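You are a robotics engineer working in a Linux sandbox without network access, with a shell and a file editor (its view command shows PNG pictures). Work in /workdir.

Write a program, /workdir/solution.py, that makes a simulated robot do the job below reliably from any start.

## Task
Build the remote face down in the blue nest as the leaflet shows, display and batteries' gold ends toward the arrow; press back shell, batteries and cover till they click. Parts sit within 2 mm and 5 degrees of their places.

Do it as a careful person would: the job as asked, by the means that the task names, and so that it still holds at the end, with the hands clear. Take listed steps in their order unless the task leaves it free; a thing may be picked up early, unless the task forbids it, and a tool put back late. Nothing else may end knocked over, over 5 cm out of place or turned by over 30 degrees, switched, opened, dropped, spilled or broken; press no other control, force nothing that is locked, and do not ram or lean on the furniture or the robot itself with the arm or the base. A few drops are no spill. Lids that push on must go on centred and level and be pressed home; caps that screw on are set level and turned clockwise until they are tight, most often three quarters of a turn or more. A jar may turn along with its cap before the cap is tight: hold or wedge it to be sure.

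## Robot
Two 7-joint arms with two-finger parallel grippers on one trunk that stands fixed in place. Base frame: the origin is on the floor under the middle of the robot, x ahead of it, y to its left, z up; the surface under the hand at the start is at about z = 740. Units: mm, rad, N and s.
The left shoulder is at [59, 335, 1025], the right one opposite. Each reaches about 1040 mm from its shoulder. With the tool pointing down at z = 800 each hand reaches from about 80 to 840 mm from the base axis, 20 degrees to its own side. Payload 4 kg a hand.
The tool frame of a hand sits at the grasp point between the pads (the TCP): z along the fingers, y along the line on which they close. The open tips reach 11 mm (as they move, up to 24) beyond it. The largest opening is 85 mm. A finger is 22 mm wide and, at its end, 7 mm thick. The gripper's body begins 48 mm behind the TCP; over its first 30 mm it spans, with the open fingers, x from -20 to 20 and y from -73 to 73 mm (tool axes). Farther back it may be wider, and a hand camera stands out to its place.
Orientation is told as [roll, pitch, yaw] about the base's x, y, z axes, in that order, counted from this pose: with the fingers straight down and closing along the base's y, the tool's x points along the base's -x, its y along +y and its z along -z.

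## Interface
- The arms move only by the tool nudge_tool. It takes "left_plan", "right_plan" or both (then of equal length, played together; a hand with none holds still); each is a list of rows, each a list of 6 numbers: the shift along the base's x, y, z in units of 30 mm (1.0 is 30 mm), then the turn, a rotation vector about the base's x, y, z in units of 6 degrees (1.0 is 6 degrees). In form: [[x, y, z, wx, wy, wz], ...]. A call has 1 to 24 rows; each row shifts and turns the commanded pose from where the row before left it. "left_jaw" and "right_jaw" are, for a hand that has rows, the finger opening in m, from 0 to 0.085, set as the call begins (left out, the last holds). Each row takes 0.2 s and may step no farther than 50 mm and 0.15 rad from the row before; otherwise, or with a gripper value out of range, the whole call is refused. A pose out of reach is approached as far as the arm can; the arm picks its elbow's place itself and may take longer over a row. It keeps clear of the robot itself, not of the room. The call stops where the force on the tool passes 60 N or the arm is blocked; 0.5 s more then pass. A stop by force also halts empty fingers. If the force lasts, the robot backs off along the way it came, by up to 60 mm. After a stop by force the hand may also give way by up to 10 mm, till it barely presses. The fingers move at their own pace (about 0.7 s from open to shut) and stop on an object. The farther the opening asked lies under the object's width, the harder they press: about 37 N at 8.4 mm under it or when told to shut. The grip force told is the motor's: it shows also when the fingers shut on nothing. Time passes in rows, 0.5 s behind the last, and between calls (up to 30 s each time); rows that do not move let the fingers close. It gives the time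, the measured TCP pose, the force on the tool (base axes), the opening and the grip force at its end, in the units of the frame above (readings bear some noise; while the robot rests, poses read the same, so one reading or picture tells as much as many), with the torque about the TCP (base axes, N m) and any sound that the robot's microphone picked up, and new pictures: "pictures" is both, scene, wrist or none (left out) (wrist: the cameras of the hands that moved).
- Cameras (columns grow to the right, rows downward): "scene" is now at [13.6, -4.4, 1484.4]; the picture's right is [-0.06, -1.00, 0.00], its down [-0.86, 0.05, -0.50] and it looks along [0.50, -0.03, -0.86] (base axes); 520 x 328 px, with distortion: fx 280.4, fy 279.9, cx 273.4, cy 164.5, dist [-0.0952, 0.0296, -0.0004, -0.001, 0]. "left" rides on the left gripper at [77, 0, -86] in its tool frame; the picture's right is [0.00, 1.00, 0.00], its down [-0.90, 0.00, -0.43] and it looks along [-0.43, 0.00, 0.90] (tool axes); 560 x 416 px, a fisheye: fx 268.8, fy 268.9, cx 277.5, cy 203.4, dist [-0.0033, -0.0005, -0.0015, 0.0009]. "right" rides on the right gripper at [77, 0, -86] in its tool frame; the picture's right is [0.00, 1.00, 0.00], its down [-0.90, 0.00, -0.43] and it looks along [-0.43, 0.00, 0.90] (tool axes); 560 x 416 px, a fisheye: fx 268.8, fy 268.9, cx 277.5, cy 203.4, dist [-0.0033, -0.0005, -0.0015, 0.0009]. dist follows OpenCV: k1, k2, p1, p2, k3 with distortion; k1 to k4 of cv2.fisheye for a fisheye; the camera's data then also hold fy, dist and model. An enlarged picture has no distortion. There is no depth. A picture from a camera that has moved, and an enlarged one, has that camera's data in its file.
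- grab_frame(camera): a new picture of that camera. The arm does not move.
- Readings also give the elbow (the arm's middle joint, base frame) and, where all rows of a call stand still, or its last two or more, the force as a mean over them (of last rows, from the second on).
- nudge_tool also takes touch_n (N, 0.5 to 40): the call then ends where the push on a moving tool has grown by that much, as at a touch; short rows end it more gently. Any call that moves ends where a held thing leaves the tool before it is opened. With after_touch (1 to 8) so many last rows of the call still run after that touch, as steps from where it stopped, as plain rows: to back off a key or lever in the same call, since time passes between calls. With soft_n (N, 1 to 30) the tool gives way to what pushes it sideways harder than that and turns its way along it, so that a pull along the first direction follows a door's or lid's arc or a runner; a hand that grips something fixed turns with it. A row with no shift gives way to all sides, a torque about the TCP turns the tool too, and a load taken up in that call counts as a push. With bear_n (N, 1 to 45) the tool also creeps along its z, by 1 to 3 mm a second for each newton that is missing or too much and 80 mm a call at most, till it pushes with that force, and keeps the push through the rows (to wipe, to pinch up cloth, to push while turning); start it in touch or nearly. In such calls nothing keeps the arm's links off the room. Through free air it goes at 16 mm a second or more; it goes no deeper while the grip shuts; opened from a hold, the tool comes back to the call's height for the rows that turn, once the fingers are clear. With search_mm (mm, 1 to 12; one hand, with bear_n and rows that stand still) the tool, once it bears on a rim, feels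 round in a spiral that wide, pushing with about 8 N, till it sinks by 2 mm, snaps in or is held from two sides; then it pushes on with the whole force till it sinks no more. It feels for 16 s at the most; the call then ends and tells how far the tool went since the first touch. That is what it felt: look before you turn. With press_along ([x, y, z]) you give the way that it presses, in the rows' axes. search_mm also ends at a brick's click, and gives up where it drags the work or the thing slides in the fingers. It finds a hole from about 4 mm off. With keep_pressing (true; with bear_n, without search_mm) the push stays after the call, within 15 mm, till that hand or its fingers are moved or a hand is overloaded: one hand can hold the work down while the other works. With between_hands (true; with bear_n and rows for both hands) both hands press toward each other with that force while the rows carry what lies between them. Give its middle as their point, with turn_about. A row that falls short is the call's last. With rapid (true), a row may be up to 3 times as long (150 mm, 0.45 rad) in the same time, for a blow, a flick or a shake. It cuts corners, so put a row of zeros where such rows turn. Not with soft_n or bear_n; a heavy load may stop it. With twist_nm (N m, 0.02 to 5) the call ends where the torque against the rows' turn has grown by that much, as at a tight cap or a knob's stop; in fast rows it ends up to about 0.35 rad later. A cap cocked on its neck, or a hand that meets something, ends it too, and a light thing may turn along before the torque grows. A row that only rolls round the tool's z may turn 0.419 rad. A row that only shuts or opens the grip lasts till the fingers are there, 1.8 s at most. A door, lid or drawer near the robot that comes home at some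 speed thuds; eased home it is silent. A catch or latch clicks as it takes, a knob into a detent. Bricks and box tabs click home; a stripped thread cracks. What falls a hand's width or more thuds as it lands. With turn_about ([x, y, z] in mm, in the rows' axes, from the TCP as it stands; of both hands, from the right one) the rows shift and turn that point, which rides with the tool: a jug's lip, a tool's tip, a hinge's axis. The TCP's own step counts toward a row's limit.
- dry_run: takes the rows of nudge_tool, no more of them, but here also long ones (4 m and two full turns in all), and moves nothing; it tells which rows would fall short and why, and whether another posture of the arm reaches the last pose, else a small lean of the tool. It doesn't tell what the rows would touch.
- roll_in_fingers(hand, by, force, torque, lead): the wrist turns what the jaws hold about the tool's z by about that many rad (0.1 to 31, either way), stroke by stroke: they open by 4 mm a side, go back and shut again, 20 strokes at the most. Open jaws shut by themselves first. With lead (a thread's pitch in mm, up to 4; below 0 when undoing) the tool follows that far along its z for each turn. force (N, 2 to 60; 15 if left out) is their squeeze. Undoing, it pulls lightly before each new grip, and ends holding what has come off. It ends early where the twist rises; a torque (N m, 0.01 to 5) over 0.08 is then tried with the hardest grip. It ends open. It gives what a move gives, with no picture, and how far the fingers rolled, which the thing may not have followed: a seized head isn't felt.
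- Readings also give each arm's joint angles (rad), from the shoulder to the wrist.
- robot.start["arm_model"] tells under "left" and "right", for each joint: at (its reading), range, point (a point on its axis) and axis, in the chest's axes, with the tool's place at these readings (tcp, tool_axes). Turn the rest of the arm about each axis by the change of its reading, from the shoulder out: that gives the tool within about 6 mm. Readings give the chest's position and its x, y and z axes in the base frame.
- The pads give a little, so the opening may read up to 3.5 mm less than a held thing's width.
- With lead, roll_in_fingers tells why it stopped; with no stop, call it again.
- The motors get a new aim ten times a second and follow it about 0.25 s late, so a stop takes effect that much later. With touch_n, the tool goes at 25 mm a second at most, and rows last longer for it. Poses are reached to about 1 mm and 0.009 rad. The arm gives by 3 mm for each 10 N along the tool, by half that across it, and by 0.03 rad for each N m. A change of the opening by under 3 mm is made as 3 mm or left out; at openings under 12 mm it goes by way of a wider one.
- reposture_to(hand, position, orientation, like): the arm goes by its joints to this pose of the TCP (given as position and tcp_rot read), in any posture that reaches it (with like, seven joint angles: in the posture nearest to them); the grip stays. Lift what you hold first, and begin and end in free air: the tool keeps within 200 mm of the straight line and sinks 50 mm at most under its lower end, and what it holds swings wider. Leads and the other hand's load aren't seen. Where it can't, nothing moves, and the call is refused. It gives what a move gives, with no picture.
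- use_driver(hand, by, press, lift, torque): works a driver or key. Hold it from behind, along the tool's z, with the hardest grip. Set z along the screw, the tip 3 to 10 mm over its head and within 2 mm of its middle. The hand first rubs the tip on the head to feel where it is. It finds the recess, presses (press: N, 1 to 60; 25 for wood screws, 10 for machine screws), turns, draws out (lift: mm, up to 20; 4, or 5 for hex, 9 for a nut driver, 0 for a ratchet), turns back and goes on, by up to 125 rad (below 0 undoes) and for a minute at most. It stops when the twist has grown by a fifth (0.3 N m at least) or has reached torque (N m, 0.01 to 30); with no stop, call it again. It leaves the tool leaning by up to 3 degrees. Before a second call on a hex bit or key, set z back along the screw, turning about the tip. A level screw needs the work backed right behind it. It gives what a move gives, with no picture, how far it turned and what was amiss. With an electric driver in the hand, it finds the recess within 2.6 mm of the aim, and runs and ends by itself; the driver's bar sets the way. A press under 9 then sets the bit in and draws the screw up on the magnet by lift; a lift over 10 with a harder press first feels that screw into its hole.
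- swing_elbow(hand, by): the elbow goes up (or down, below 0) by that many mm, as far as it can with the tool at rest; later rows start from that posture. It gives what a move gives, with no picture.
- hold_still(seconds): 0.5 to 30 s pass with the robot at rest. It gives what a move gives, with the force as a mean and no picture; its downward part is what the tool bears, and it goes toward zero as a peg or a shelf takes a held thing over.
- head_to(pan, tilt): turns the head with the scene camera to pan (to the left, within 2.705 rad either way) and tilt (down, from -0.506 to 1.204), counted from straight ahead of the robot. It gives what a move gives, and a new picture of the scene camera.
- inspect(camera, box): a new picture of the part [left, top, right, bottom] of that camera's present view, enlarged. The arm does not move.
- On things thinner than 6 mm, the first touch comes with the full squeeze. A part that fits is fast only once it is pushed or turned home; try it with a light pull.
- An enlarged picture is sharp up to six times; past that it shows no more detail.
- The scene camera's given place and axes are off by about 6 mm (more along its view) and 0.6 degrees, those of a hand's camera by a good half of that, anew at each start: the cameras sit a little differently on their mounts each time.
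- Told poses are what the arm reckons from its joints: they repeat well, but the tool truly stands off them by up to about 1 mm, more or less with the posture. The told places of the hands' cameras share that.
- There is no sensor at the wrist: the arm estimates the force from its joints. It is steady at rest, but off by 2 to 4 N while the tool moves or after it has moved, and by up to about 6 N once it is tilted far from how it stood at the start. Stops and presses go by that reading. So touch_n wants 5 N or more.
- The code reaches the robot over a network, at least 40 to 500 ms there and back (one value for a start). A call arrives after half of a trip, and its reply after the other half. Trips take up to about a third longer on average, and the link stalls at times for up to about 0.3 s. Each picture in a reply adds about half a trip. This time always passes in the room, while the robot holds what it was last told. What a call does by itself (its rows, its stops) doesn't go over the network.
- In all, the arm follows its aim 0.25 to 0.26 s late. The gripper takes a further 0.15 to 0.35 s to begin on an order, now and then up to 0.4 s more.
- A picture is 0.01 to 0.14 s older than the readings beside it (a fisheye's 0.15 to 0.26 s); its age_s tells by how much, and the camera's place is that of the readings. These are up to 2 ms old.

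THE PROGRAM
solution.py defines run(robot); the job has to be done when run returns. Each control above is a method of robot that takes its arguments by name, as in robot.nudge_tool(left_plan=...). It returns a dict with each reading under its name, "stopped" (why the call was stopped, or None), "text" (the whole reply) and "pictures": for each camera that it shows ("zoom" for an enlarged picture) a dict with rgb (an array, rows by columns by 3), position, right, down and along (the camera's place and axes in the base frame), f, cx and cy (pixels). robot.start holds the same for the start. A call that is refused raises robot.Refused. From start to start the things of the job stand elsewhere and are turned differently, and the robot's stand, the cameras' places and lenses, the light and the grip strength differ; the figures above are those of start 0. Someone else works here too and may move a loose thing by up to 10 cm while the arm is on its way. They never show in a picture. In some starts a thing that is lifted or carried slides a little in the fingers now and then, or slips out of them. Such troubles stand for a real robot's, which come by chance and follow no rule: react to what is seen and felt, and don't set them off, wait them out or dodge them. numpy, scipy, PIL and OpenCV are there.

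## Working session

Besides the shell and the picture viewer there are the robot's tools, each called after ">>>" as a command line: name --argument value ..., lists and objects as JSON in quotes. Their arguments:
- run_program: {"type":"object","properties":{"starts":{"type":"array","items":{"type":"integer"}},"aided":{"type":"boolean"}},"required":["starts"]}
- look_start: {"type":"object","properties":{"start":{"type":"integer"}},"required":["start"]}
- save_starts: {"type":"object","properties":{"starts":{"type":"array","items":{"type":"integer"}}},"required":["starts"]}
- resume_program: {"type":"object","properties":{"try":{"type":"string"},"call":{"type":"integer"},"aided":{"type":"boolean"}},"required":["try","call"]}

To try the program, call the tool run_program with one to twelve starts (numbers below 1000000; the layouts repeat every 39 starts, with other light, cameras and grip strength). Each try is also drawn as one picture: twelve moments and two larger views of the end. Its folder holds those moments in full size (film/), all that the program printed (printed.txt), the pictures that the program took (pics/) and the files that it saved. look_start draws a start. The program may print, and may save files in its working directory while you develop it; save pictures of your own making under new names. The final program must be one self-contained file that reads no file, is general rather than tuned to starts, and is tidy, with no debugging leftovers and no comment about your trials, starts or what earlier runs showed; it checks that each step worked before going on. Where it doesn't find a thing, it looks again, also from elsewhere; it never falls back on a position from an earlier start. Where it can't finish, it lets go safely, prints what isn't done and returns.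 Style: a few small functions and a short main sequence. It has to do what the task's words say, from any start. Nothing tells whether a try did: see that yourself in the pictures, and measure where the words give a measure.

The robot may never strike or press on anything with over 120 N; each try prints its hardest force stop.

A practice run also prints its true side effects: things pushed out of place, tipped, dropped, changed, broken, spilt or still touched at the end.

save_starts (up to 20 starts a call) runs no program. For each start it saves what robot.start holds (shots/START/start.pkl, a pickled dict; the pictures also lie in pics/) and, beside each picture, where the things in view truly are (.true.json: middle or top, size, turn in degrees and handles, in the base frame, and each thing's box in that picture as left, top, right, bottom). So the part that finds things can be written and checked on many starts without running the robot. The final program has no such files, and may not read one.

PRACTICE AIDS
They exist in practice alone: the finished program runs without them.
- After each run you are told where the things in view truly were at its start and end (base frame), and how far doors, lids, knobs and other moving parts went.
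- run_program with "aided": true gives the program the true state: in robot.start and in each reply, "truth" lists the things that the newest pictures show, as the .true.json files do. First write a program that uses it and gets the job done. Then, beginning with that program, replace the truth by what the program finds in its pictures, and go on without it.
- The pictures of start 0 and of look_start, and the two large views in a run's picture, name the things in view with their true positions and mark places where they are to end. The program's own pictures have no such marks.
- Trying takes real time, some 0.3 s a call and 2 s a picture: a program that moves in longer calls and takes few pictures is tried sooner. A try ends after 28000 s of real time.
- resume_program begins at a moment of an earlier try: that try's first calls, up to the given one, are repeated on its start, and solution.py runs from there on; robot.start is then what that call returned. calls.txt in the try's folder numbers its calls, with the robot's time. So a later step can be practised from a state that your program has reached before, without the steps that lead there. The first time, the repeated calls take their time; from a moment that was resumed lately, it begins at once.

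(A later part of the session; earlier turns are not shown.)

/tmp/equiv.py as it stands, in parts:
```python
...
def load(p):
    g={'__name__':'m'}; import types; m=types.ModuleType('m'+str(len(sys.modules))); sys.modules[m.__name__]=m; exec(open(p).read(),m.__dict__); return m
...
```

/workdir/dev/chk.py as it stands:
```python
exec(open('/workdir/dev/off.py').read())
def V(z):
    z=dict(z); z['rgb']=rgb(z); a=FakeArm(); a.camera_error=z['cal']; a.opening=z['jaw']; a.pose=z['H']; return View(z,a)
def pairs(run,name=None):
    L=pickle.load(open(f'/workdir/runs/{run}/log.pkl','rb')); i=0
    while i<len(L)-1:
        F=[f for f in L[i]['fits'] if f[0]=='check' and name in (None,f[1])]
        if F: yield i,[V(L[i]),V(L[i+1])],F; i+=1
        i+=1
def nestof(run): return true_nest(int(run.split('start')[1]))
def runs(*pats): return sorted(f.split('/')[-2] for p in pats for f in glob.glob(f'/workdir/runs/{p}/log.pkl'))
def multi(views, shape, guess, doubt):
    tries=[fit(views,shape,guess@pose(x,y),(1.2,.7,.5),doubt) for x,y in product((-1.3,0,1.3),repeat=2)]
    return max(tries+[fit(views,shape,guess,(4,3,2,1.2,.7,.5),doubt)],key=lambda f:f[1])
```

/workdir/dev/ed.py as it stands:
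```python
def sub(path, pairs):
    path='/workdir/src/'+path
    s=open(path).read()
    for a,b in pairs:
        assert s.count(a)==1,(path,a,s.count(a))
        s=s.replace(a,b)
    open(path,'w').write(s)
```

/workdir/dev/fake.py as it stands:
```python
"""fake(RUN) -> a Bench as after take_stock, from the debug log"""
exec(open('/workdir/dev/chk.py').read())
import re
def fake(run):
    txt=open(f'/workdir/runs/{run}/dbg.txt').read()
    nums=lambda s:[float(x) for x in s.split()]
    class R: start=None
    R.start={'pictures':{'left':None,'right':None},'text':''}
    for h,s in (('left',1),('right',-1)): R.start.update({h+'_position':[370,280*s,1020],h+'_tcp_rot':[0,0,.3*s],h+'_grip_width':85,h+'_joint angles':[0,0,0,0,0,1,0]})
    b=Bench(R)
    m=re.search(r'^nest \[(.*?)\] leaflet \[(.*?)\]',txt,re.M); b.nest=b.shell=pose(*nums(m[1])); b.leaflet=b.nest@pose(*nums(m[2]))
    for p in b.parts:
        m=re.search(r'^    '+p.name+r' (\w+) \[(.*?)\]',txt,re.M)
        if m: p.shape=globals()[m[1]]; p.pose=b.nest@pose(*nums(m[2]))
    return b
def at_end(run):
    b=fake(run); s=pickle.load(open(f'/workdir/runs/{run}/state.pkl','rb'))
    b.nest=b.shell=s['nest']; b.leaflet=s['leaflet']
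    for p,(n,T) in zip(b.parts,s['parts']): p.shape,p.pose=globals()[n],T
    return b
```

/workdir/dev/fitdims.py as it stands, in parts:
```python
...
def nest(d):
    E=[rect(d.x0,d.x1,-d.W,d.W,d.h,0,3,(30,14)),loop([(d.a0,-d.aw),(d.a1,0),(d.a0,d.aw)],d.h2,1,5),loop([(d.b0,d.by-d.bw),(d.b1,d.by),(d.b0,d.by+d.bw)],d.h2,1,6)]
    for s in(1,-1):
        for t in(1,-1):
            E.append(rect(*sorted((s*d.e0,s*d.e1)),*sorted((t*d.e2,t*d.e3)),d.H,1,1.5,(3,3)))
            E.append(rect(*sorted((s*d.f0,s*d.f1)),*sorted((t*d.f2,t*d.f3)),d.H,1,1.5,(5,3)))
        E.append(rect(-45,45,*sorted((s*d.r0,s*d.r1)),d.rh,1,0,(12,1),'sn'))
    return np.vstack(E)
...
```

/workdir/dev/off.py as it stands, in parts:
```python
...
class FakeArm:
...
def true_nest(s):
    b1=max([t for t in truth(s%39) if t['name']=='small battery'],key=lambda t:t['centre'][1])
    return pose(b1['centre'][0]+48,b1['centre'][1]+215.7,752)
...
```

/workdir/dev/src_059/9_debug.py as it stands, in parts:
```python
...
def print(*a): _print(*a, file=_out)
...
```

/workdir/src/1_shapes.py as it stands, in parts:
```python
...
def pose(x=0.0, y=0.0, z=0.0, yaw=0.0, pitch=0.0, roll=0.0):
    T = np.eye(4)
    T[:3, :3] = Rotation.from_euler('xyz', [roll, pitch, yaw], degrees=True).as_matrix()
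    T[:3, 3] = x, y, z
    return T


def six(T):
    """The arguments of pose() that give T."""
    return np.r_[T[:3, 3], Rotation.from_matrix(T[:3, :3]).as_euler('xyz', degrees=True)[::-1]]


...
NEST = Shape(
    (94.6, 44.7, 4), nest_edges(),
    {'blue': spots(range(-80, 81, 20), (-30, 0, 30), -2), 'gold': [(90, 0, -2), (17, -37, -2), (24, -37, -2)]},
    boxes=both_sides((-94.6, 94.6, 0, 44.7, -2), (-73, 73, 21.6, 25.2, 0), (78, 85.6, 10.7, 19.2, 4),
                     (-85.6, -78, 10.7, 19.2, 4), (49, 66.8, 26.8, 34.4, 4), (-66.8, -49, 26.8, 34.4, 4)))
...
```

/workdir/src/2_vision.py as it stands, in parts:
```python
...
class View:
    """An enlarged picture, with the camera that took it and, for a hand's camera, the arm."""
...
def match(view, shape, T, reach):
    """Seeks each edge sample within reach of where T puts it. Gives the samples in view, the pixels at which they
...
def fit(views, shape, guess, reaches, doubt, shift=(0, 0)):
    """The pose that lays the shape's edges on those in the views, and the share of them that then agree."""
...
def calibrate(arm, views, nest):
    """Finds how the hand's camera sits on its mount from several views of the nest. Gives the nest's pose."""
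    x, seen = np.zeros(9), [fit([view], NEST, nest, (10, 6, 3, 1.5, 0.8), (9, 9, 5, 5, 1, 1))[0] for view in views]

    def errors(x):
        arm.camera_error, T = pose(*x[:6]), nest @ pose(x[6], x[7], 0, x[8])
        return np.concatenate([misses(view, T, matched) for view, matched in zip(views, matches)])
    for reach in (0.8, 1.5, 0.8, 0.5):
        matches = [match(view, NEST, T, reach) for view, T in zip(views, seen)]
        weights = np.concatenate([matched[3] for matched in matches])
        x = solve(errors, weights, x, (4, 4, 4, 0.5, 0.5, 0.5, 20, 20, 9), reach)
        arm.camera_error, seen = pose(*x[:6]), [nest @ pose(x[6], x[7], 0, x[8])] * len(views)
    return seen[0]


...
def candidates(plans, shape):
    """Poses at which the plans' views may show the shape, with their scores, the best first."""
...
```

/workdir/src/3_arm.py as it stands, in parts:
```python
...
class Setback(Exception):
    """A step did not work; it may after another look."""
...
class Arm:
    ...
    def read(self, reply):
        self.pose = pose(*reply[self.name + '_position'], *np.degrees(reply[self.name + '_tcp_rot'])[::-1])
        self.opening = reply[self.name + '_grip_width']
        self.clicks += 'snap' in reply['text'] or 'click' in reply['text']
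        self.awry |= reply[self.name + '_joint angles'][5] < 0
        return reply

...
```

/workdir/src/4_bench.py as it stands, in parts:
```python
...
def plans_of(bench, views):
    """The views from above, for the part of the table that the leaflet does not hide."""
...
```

View /tmp/m.png

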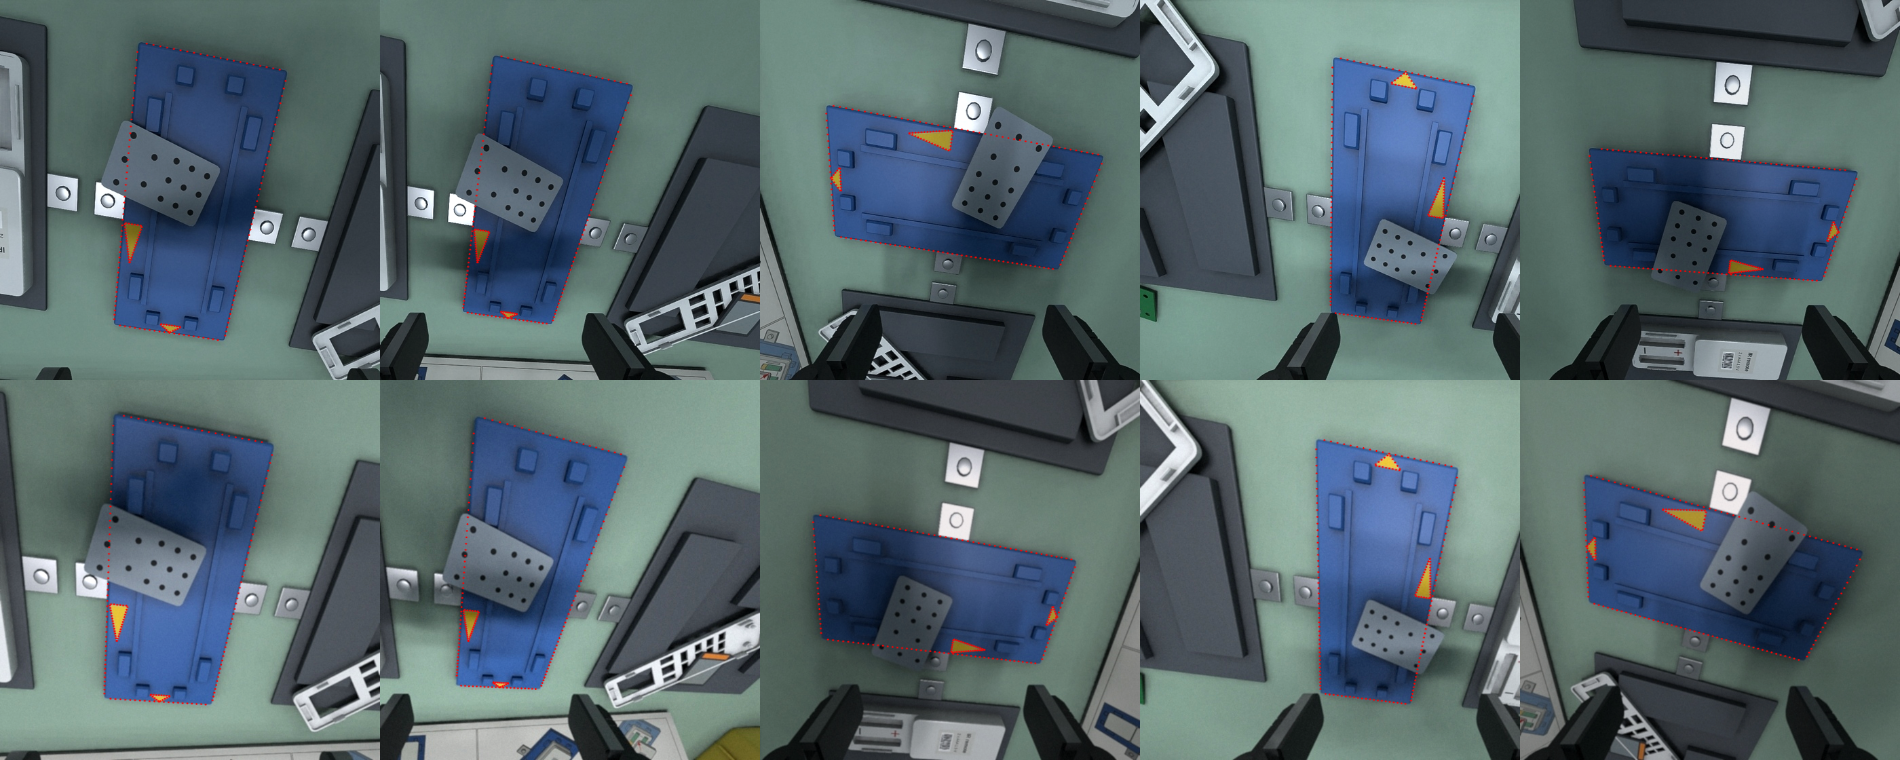

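```bash
cd /workdir && cat > /tmp/cal.py <<'EOF'
exec(open('/workdir/dev/fake.py').read())
run='060_start133'
L=pickle.load(open(f'/workdir/runs/{run}/log.pkl','rb'))
b=fake(run)
a={'left':FakeArm(),'right':FakeArm()}
def W(z):
    arm=a[z['hand']]; arm.pose,arm.opening=z['H'],z['jaw']; return View(dict(z,rgb=rgb(z)),arm)
found=candidates(plans_of(b,[W(z) for z in L[:8]]),NEST); x,y,_,yaw,_,_=six(found[0][1]); n0=pose(x,y,752,yaw); nest=true_nest(133)
print(six(inv(nest)@n0))
vs=[W(z) for z in L[8:13]]
for v in vs:
    T,q=fit([v], NEST, n0, (10, 6, 3, 1.5, 0.8), (9, 9, 5, 5, 1, 1)); print(six(inv(nest)@T),round(q,2))
N=calibrate(a['left'],vs,n0); print(six(inv(nest)@N),six(a['left'].camera_error),[round(fit([v], NEST, N, (0.5,), [0.01]*6)[1],2) for v in vs])
EOF
python /tmp/cal.py
```

```text
[-0.91  9.02  0.    0.21  0.    0.  ]
[-1.96  6.99  4.71  0.19 -0.03  0.39] 0.94
[-1.79  5.98  4.51  0.21 -0.04  0.46] 0.92
[  3.08   5.97 -13.78  -0.05  -0.39  -0.66] 0.47
[-2.48 13.09 -2.34  0.09 -0.32 -0.25] 0.31
[ 6.35  2.42  4.34  0.17 -0.7  -0.51] 0.9
[-2.61  3.75  0.   -0.17  0.    0.  ] [-0.01 -3.35  3.27  0.1  -0.69 -0.05] [np.float64(0.94), np.float64(0.92), np.float64(0.3), np.float64(0.1), np.float64(0.44)]
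```

```bash
cd /workdir && cat > /tmp/e.py <<'EOF'
exec(open('dev/ed.py').read())
sub('2_vision.py',[
("""    x, seen = np.zeros(9), [fit([view], NEST, nest, (10, 6, 3, 1.5, 0.8), (9, 9, 5, 5, 1, 1))[0] for view in views]

    def errors(x):
""","""    def sighting(view):
        fits = [fit([view], NEST, nest, (10, 6, 3, 1.5, 0.8), (15, 15, 8, 5, 1, 1), shift)
                for shift in product((0, 11, -11), repeat=2)]
        return max(fits, key=lambda found: found[1])[0]

    def errors(x):
"""),
("""    for reach in (0.8, 1.5, 0.8, 0.5):
        matches = [match(view, NEST, T, reach) for view, T in zip(views, seen)]
""","""    x, seen = np.zeros(9), [sighting(view) for view in views]
    for reach, slack in ((0.8, 3), (1.5, 1.5), (0.8, 0.8), (0.5, 0.5)):
        matches = [match(view, NEST, T, reach) for view, T in zip(views, seen)]
"""),
("20, 20, 9), reach)","20, 20, 9), slack)"),
("""    return seen[0]
""","""    if min(fit([view], NEST, seen[0], (1.2, 0.5), (1, 1, 1, 0.3, 0.1, 0.1))[1] for view in views) < 0.45:
        raise Setback(f'the views of the {arm.name} camera do not agree')
    return seen[0]
"""),
])
EOF
python /tmp/e.py; cat > /tmp/cal2.py <<'EOF'
exec(open('/workdir/dev/fake.py').read())
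rng=np.random.default_rng(0)
for run in runs(*sys.argv[1:]):
    L=pickle.load(open(f'/workdir/runs/{run}/log.pkl','rb'))[:30]; nest=nestof(run); out=[]
    for hand in ('left','right'):
        res=[]
        for k in range(2):
            a=FakeArm(); a.name=hand; vs=[]
            for z in L:
                if 'measure_nest' in z['tag'] and z['hand']==hand:
                    a.pose,a.opening=z['H'],z['jaw']; vs.append(View(dict(z,rgb=rgb(z)),a))
            t=rng.uniform(0,6.3); n0=nest@pose(12*k*np.cos(t),12*k*np.sin(t),0,k*rng.normal())
            try: N=calibrate(a,vs,n0)
            except Setback as e: print(run,hand,k,e); continue
            res.append((six(a.camera_error),min(fit([v], NEST, N, (1.2, 0.5), (1, 1, 1, 0.3, 0.1, 0.1))[1] for v in vs),len(vs)))
        out.append(f'n{res[0][2]} q{res[0][1]:.2f} diff {abs(res[0][0]-res[-1][0]).max():.2f}')
    print(run,out,flush=True)
EOF
nproc; (python /tmp/cal2.py '060_*' '059_*' '058_*' '057_*' > /tmp/c1.txt 2>&1 &  python /tmp/cal2.py '038_*' '039_*' '040_*' '041_*' > /tmp/c2.txt 2>&1; wait); cat /tmp/c1.txt /tmp/c2.txt
```

```text
2
057_start101 ['n5 q0.89 diff 0.01', 'n5 q0.85 diff 0.00']
057_start110 ['n5 q0.86 diff 0.01', 'n5 q0.87 diff 0.02']
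057_start78 ['n5 q0.93 diff 0.01', 'n5 q0.94 diff 0.00']
057_start85 ['n5 q0.93 diff 0.00', 'n5 q0.92 diff 0.00']
057_start86 ['n5 q0.96 diff 0.00', 'n5 q0.91 diff 0.00']
057_start92 ['n5 q0.88 diff 0.01', 'n5 q0.71 diff 0.00']
057_start94 ['n5 q0.90 diff 0.00', 'n5 q0.85 diff 0.00']
058_start117 ['n5 q0.94 diff 0.00', 'n5 q0.89 diff 0.02']
058_start124 ['n5 q0.92 diff 0.00', 'n5 q0.92 diff 0.00']
058_start125 ['n5 q0.94 diff 0.00', 'n5 q0.89 diff 0.01']
058_start69 ['n5 q0.92 diff 0.00', 'n5 q0.94 diff 0.00']
058_start74 ['n5 q0.91 diff 0.01', 'n5 q0.75 diff 0.02']
058_start77 ['n5 q0.89 diff 0.01', 'n5 q0.87 diff 0.00']
058_start89 ['n5 q0.86 diff 0.00', 'n5 q0.81 diff 0.00']
059_start108 ['n5 q0.94 diff 0.00', 'n5 q0.90 diff 0.00']
059_start52 ['n5 q0.92 diff 0.00', 'n5 q0.96 diff 0.00']
059_start54 ['n5 q0.93 diff 0.01', 'n5 q0.85 diff 0.00']
059_start56 ['n5 q0.90 diff 0.00', 'n5 q0.92 diff 0.01']
059_start57 ['n5 q0.95 diff 0.02', 'n5 q0.91 diff 0.00']
059_start58 ['n5 q0.90 diff 0.01', 'n5 q0.79 diff 0.00']
059_start59 ['n5 q0.95 diff 0.00', 'n5 q0.86 diff 0.03']
060_start131 ['n5 q0.85 diff 0.00', 'n5 q0.66 diff 0.04']
060_start133 ['n5 q0.88 diff 0.00', 'n5 q0.79 diff 0.01']
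060_start140 ['n5 q0.88 diff 0.00', 'n5 q0.88 diff 0.00']
060_start149 ['n5 q0.88 diff 0.06', 'n5 q0.82 diff 0.01']
060_start156 ['n5 q0.95 diff 0.00', 'n5 q0.94 diff 0.00']
060_start163 ['n5 q0.95 diff 0.01', 'n5 q0.88 diff 0.00']
060_start164 ['n5 q0.95 diff 0.00', 'n5 q0.90 diff 0.00']
038_start10 ['n5 q0.92 diff 0.00', 'n5 q0.91 diff 0.00']
038_start12 ['n5 q0.86 diff 0.00', 'n5 q0.83 diff 0.01']
038_start25 ['n5 q0.94 diff 0.00', 'n5 q0.87 diff 0.00']
038_start4 ['n5 q0.96 diff 0.01', 'n5 q0.90 diff 0.01']
038_start5 ['n5 q0.88 diff 0.00', 'n5 q0.91 diff 0.01']
038_start6 ['n5 q0.89 diff 0.00', 'n5 q0.84 diff 0.01']
038_start9 ['n5 q0.96 diff 0.00', 'n5 q0.93 diff 0.00']
039_start13 ['n5 q0.94 diff 0.01', 'n5 q0.94 diff 0.00']
039_start15 ['n5 q0.92 diff 0.00', 'n5 q0.90 diff 0.01']
039_start17 ['n5 q0.91 diff 0.01', 'n5 q0.90 diff 0.00']
039_start18 ['n5 q0.91 diff 0.01', 'n5 q0.87 diff 0.00']
039_start19 ['n5 q0.87 diff 0.00', 'n5 q0.83 diff 0.01']
039_start20 ['n5 q0.97 diff 0.01', 'n5 q0.86 diff 0.00']
039_start21 ['n5 q0.85 diff 0.00', 'n5 q0.80 diff 0.00']
040_start24 ['n5 q0.93 diff 0.00', 'n5 q0.86 diff 0.01']
040_start27 ['n5 q0.68 diff 0.01', 'n5 q0.60 diff 0.01']
040_start28 ['n5 q0.91 diff 0.00', 'n5 q0.86 diff 0.00']
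040_start29 ['n5 q0.72 diff 0.01', 'n5 q0.71 diff 0.02']
040_start31 ['n5 q0.85 diff 0.01', 'n5 q0.87 diff 0.00']
040_start33 ['n5 q0.94 diff 0.00', 'n5 q0.72 diff 0.00']
040_start34 ['n5 q0.89 diff 0.00', 'n5 q0.79 diff 0.14']
041_start1 ['n5 q0.90 diff 0.00', 'n5 q0.88 diff 0.03']
041_start26 ['n5 q0.91 diff 0.00', 'n5 q0.81 diff 0.01']
041_start27 ['n5 q0.68 diff 0.01', 'n5 q0.62 diff 0.01']
041_start35 ['n5 q0.91 diff 0.02', 'n5 q0.89 diff 0.00']
041_start36 ['n5 q0.87 diff 0.00', 'n5 q0.77 diff 0.00']
041_start37 ['n5 q0.69 diff 0.01', 'n5 q0.62 diff 0.03']
041_start38 ['n5 q0.90 diff 0.03', 'n5 q0.84 diff 0.06']
```

```bash
cd /workdir && sed -i 's/for view in views) < 0.45:/for view in views) < 0.35:/' src/2_vision.py; for p in display keypad "infrared window" "circuit board" "front shell"; do echo "== $p"; for r in runs/0{38,39,40,41,57,58,59,60}_start*; do grep "=> $p .* off" $r/dbg.txt | sed "s/.*off/${r:5}/" | tr -s ' ' | tr '\n' ';'; echo; done | grep -v '^$' > /tmp/o_${p:0:3}.txt; python - <<EOF
import re,numpy as np
np.set_printoptions(suppress=True,precision=1,linewidth=200)
rows=[]
for l in open('/tmp/o_${p:0:3}.txt'):
    v=[np.array(m.split(),float) for m in re.findall(r'\[(.*?)\]',l)]
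    v=[x for x in v if abs(x[:3]).max()<6]
    if not v: continue
    rows.append(v[-1])
    if len(v)>1 or abs(v[-1][:2]).max()>0.85: print(l.split()[0], *v)
R=np.array(rows); print('n',len(R),'mean',R.mean(0),'sd',R.std(0).round(2).tolist(),'max',abs(R).max(0))
EOF
done
```

```text
== display
040_start33 [-0.2 -1.2  0.9 -0.9 -0.7 -2.4]
041_start35 [ 0.3  1.8  0.  -0.1 -0.7  2.5] [ 0.1  1.1  0.2 -0.1 -0.2  2.4]
058_start89 [ 1.1 -1.3  0.8  0.2 -0.4  0.2]
059_start108 [-1.6  1.1  1.  -0.4 -0.3  0. ] [-0.4  0.2 -0.5 -0.1 -0.6 -0.1]
059_start54 [-0.3  1.8  0.4 -0.9 -1.1  2.1] [-0.5  0.1 -0.   0.5 -0.6 -0.3]
059_start56 [-0.2  1.2 -0.  -0.3 -1.2  2.7]
059_start58 [-1.3  0.4  0.2 -0.6  0.6  0.2]
060_start133 [-0.3  0.3 -0.   0.  -0.1  0.1] [-1.9  1.4  1.5  2.4 -0.1  0.3] [-1.8  0.9  1.7  0.5 -0.4  0.1] [-0.3  1.3  0.5  1.1 -0.9  2.2]
060_start140 [-1.4 -0.1  1.  -0.5  1.7 -1.2]
n 51 mean [-0.2  0.  -0.1 -0.  -0.6  0.2] sd [0.37, 0.46, 0.44, 0.5, 0.55, 0.97] max [1.4 1.3 1.  2.2 1.7 2.7]
== keypad
040_start34 [-1.2  2.3  3.3  0.1 -0.2  1.9] [ 0.1 -0.7  0.8 -0.3 -1.1 -1.4]
041_start26 [-1.   2.1  2.8  0.9 -0.3  1.5] [-0.8  2.1  3.2  0.8 -0.6  1.6] [-0.1 -0.1  0.1  0.1  0.  -0.2]
041_start35 [-2.4 -1.1  2.9  0.2 -0.3  0.1] [-2.3 -0.9  2.4  0.5  0.5 -0.7] [-2.5 -1.1  2.8  0.2  0.  -0.6] [-2.3 -0.9  2.5  0.6  0.5 -1. ] [-2.4 -1.   3.   0.1  0.  -0.5] [-2.3 -0.9  2.5  0.5  0.5 -0.2] [-2.3 -1.1  3.   0.1  0.2 -0.6] [-2.2 -0.8  3.1  0.4 -0.1  0.3] [-2.5 -1.   3.1  0.2  0.5 -0.4] [-2.3 -1.   2.6  0.5  0.3 -0.6] [-2.3 -1.   3.   0.2  0.4 -0.6] [-2.3 -0.9  2.5  0.5  0.3 -0.1] [-2.4 -1.1  2.9  0.2  0.1 -0.6]
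059_start58 [-1.8 -0.   2.2 -0.1 -0.6 -0.5] [-1.5 -0.2  2.7 -0.1 -0.3 -2. ] [-1.8 -0.1  1.9 -0.1 -0.7 -1.4] [-1.2 -0.   2.  -0.  -0.7 -0.2] [-0.2  0.1 -0.7 -0.2 -0.3 -0.7]
059_start59 [-0.6  0.9  2.1  1.9 -1.1 -0.1] [ 0.  -0.3  0.3 -0.1 -0.2  1.4]
n 51 mean [-0.2 -0.1  0.2 -0.  -0.2 -0.3] sd [0.37, 0.22, 0.47, 0.16, 0.41, 0.73] max [2.4 1.1 2.9 0.4 1.1 2.4]
== infrared window
040_start28 [ 1.4 -0.2 -1.8 -0.6 -2.7 -0.2] [-1.2  0.7 -0.7  0.5 -1.1  0.4]
040_start34 [-0.8 -0.9  0.1  0.9 -0.  -0. ]
057_start86 [ 0.9  0.2 -1.6 -0.8 -0.7 -0.2]
059_start108 [-0.5 -0.1 -0.2 -0.3  0.8  0.1] [-0.3 -0.1  0.1  0.5  0.8 -0.4]
059_start52 [ 0.4 -0.3 -0.2 -0.6 -0.8  0.3] [ 0.   0.2  0.4 -0.  -1.6  0.3]
059_start56 [-0.9  0.   0.5 -1.3 -0.2  0. ]
060_start133 [ 0.3 -0.1 -0.1  0.4  0.3 -0.2] [-0.3  0.   0.1 -0.2  4.   0.5] [ 0.8 -0.1  0.5  0.7 -4.6 -0.7] [-0.1 -1.   0.3 -6.5  0.4 -0.4] [-0.4 -1.3 -0.1 -2.1  0.4 -0.5]
n 49 mean [-0.1  0.  -0.1 -0.3 -0.2 -0. ] sd [0.43, 0.42, 0.42, 0.84, 0.73, 0.35] max [1.2 1.3 1.6 2.1 3.2 1.9]
== circuit board
038_start5 [ 0.9 -0.5 -0.4 -0.  -0.   0. ]
039_start19 [-1.6 -0.6  1.8  0.1  1.6 -0. ] [ 0.6  0.4 -0.6  0.1  0.4  0.6]
039_start20 [ 1.1  0.3  0.2  0.2  0.1 -0.2]
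040_start28 [-1.7  0.   2.7  1.2  0.8  1.9] [ 0.3 -0.2 -0.1  0.   0.7  0.5]
040_start31 [-1.2  0.9  2.2 -2.3  1.  -1.1] [ 0.1  0.5 -0.3  0.1  0.5  0.2]
040_start33 [ 1.   1.3  2.1 -2.   1.  -0.8] [ 0.7 -0.3  0.5  0.1 -0.2 -1.9]
058_start117 [-0.2 -0.6  2.6  4.3  0.9  1.5] [ 0.7 -0.3 -0.3  0.   0.5 -0.2]
058_start124 [ 1.   0.3 -0.2  0.1  0.2  0.3]
058_start69 [-0.7  0.2  3.  -0.   0.4  0.3] [-1.7 -0.5  3.1  0.1 -0.1  0.7] [-1.1  0.1  2.8 -0.1  0.6  0.1] [-1.5  0.6  3.  -0.2 -0.   0.6] [-1.8  0.4  3.  -0.1  0.7 -0. ] [-0.1  0.1  2.2 -0.  -2.1  1.1] [-1.4  1.   2.7  0.1  0.6  0.1] [-1.2  0.5  2.9 -0.1 -0.1  0.9] [ 0.2  0.6  2.2  0.1 -1.5  0.7] [-0.9  0.7  3.1  0.  -0.2  0.6] [-1.5  0.4  2.9 -0.3  0.6  0.1] [-1.4  0.8  3.  -0.1 -0.2  0.8] [ 0.2 -0.1  2.1 -0.  -1.6  0.6]
n 48 mean [ 0.3 -0.  -0.1 -0.   0.1  0.3] sd [0.3, 0.28, 0.49, 0.18, 0.41, 0.82] max [1.1 0.6 2.1 0.8 1.6 3.5]
== front shell
040_start27 [ 0.4  0.2  3.9  0.2 -3.3  0.5] [-0.4  0.8  3.6  0.3 -2.6  1.3] [ 0.2  0.3  3.9  0.  -3.3  0.3] [-0.3  0.2  3.3 -0.3 -2.9  0.6] [-0.3 -0.1  3.7 -0.2 -3.3  0.3] [-0.2  0.2  3.5  0.1 -2.7 -0. ] [-0.4 -0.4  3.9 -0.  -3.3  0.3] [-0.4  0.5  3.4  0.2 -2.9  0.5] [-0.3  0.6  3.9 -0.1 -2.2  2.6] [ 0.1  0.6  3.2 -0.  -2.8  0.5]
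n 52 mean [ 0.   0.  -0.1 -0.  -0.1  0.1] sd [0.27, 0.24, 0.52, 0.13, 0.4, 0.36] max [0.6 0.6 3.2 0.3 2.8 1.1]
```

```bash
cd /workdir && for r in runs/0{52,56,57,58,59,60}_start*; do [ -f $r/dbg.txt ] && grep -E "^ *(slide|=> |pick )|follow_shell RIM.* d \[[^]]*\]" $r/dbg.txt | grep -v follow_shell | awk -v r=${r:5} '/^ *slide/{print r, prev; print "     ", $0; s=1; next} s&&/=>/{print "     ->", $0; s=0} /=>/{prev=$0}' | tr -s ' ' | cut -c1-150; done; grep -A4 "^slide" runs/059_start{54,108,59}/dbg.txt | grep "mv\|slide" | cut -c1-170
```

```text
056_start16 
 slide front shell 
 -> => display DISPLAY [43.2 0.3 1.1 -2. 1. 0.1] off [-2.3 0.3 0.4 -2. 1. 0.1]
058_start89 => display DISPLAY [-23.4 75.2 -10.2 128.6 1.6 -6.4] 
 slide display 
 -> => display DISPLAY [-62.5 74.7 -10.3 128.9 -0.7 -3.6] 
059_start108 => display DISPLAY [43.6 1.5 1.7 -0.4 -0.3 0. ] off [-1.6 1.1 1. -0.4 -0.3 0. ]
 slide display 
 -> => display DISPLAY [45.2 0.6 0.2 -0. -0.6 -0.1] off [-0.4 0.2 -0.5 -0.1 -0.6 -0.1]
059_start54 => display DISPLAY [44.8 1.7 1.1 -0.9 -1.1 2.1] off [-0.3 1.8 0.4 -0.9 -1.1 2.1]
 slide display 
 -> => display DISPLAY [45.2 0.3 0.7 0.6 -0.6 -0.3] off [-0.5 0.1 -0. 0.5 -0.6 -0.3]
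059_start58 => keypad KEYPAD [-15.2 -0.2 1.3 -0.1 -0.6 -0.5] off [-1.8 -0. 2.2 -0.1 -0.6 -0.5]
 slide keypad 
 -> => keypad KEYPAD [-13.9 -0.4 1.8 -0.2 -0.3 -2. ] off [-1.5 -0.2 2.7 -0.1 -0.3 -2. ]
059_start58 => keypad KEYPAD [-13.9 -0.4 1.8 -0.2 -0.3 -2. ] off [-1.5 -0.2 2.7 -0.1 -0.3 -2. ]
 slide keypad 
 -> => keypad KEYPAD [-14.5 -0. 1. -0.1 -0.7 -1.4] off [-1.8 -0.1 1.9 -0.1 -0.7 -1.4]
059_start58 => keypad KEYPAD [-14.5 -0. 1. -0.1 -0.7 -1.4] off [-1.8 -0.1 1.9 -0.1 -0.7 -1.4]
 slide keypad 
 -> => keypad KEYPAD [-13.9 -0.2 1.1 -0.1 -0.7 -0.2] off [-1.2 -0. 2. -0. -0.7 -0.2]
059_start59 => keypad KEYPAD [-13.5 0.8 1.2 1.9 -1.1 -0.1] off [-0.6 0.9 2.1 1.9 -1.1 -0.1]
 slide keypad 
 -> => keypad KEYPAD [-12.7 -0.6 -0.6 -0.2 -0.2 1.4] off [ 0. -0.3 0.3 -0.1 -0.2 1.4]
060_start133 => display DISPLAY [43.2 1.6 2.2 2.7 -0.1 0.3] off [-1.9 1.4 1.5 2.4 -0.1 0.3]
 slide display 
 -> => display DISPLAY [44. 1. 2.4 0.6 -0.4 0.1] off [-1.8 0.9 1.7 0.5 -0.4 0.1]
060_start133 => display DISPLAY [44. 1. 2.4 0.6 -0.4 0.1] off [-1.8 0.9 1.7 0.5 -0.4 0.1]
 slide display 
 -> => display DISPLAY [45.5 1.6 1.2 1.2 -0.9 2.2] off [-0.3 1.3 0.5 1.1 -0.9 2.2]
runs/059_start54/dbg.txt:slide display 
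runs/059_start54/dbg.txt-      mv l t280 [ 46.6   1.2  31.1  -0.1 -12.    0.1] miss [ 0.3 -0.5  8.2] F [1.9, 1.0, 0.8] w 0.0 34.6 stopped in row 7 (left hand): the force 
runs/059_start54/dbg.txt-      mv l t283 [ 47.    1.5  30.9   1.  -12.2   0.2] miss [0.1 2.1 2.3] F [0.7, 2.9, 3.8] w 0.0 33.0   
runs/059_start108/dbg.txt:slide display 
runs/059_start108/dbg.txt-      mv l t206 [44.2  1.4 30.   0.1  0.   0.1] miss [ 0.6 -0.1  7.6] F [-1.1, -0.8, 1.3] w 0.0 15.4 stopped in row 7 (left hand): the force on 
runs/059_start108/dbg.txt-      mv l t209 [45.4  0.6 28.5  0.1 -0.1  0.1] miss [-0.4  0.3  1. ] F [-1.5, -0.7, 3.8] w 0.0 15.9   
runs/059_start59/dbg.txt:slide keypad 
runs/059_start59/dbg.txt-      mv l t280 [-11.5   1.   33.    0.2 -11.9  -0.2] miss [0.5 0.2 8.4] F [-0.3, 0.1, 1.5] w 0.0 25.4 stopped in row 7 (left hand): the force on
runs/059_start59/dbg.txt-      mv l t282 [-11.3  -0.8  30.2  -2.  -12.    0.2] miss [-0.4 -0.8 -0.3] F [0.0, 0.1, 1.0] w 0.0 21.8   
```

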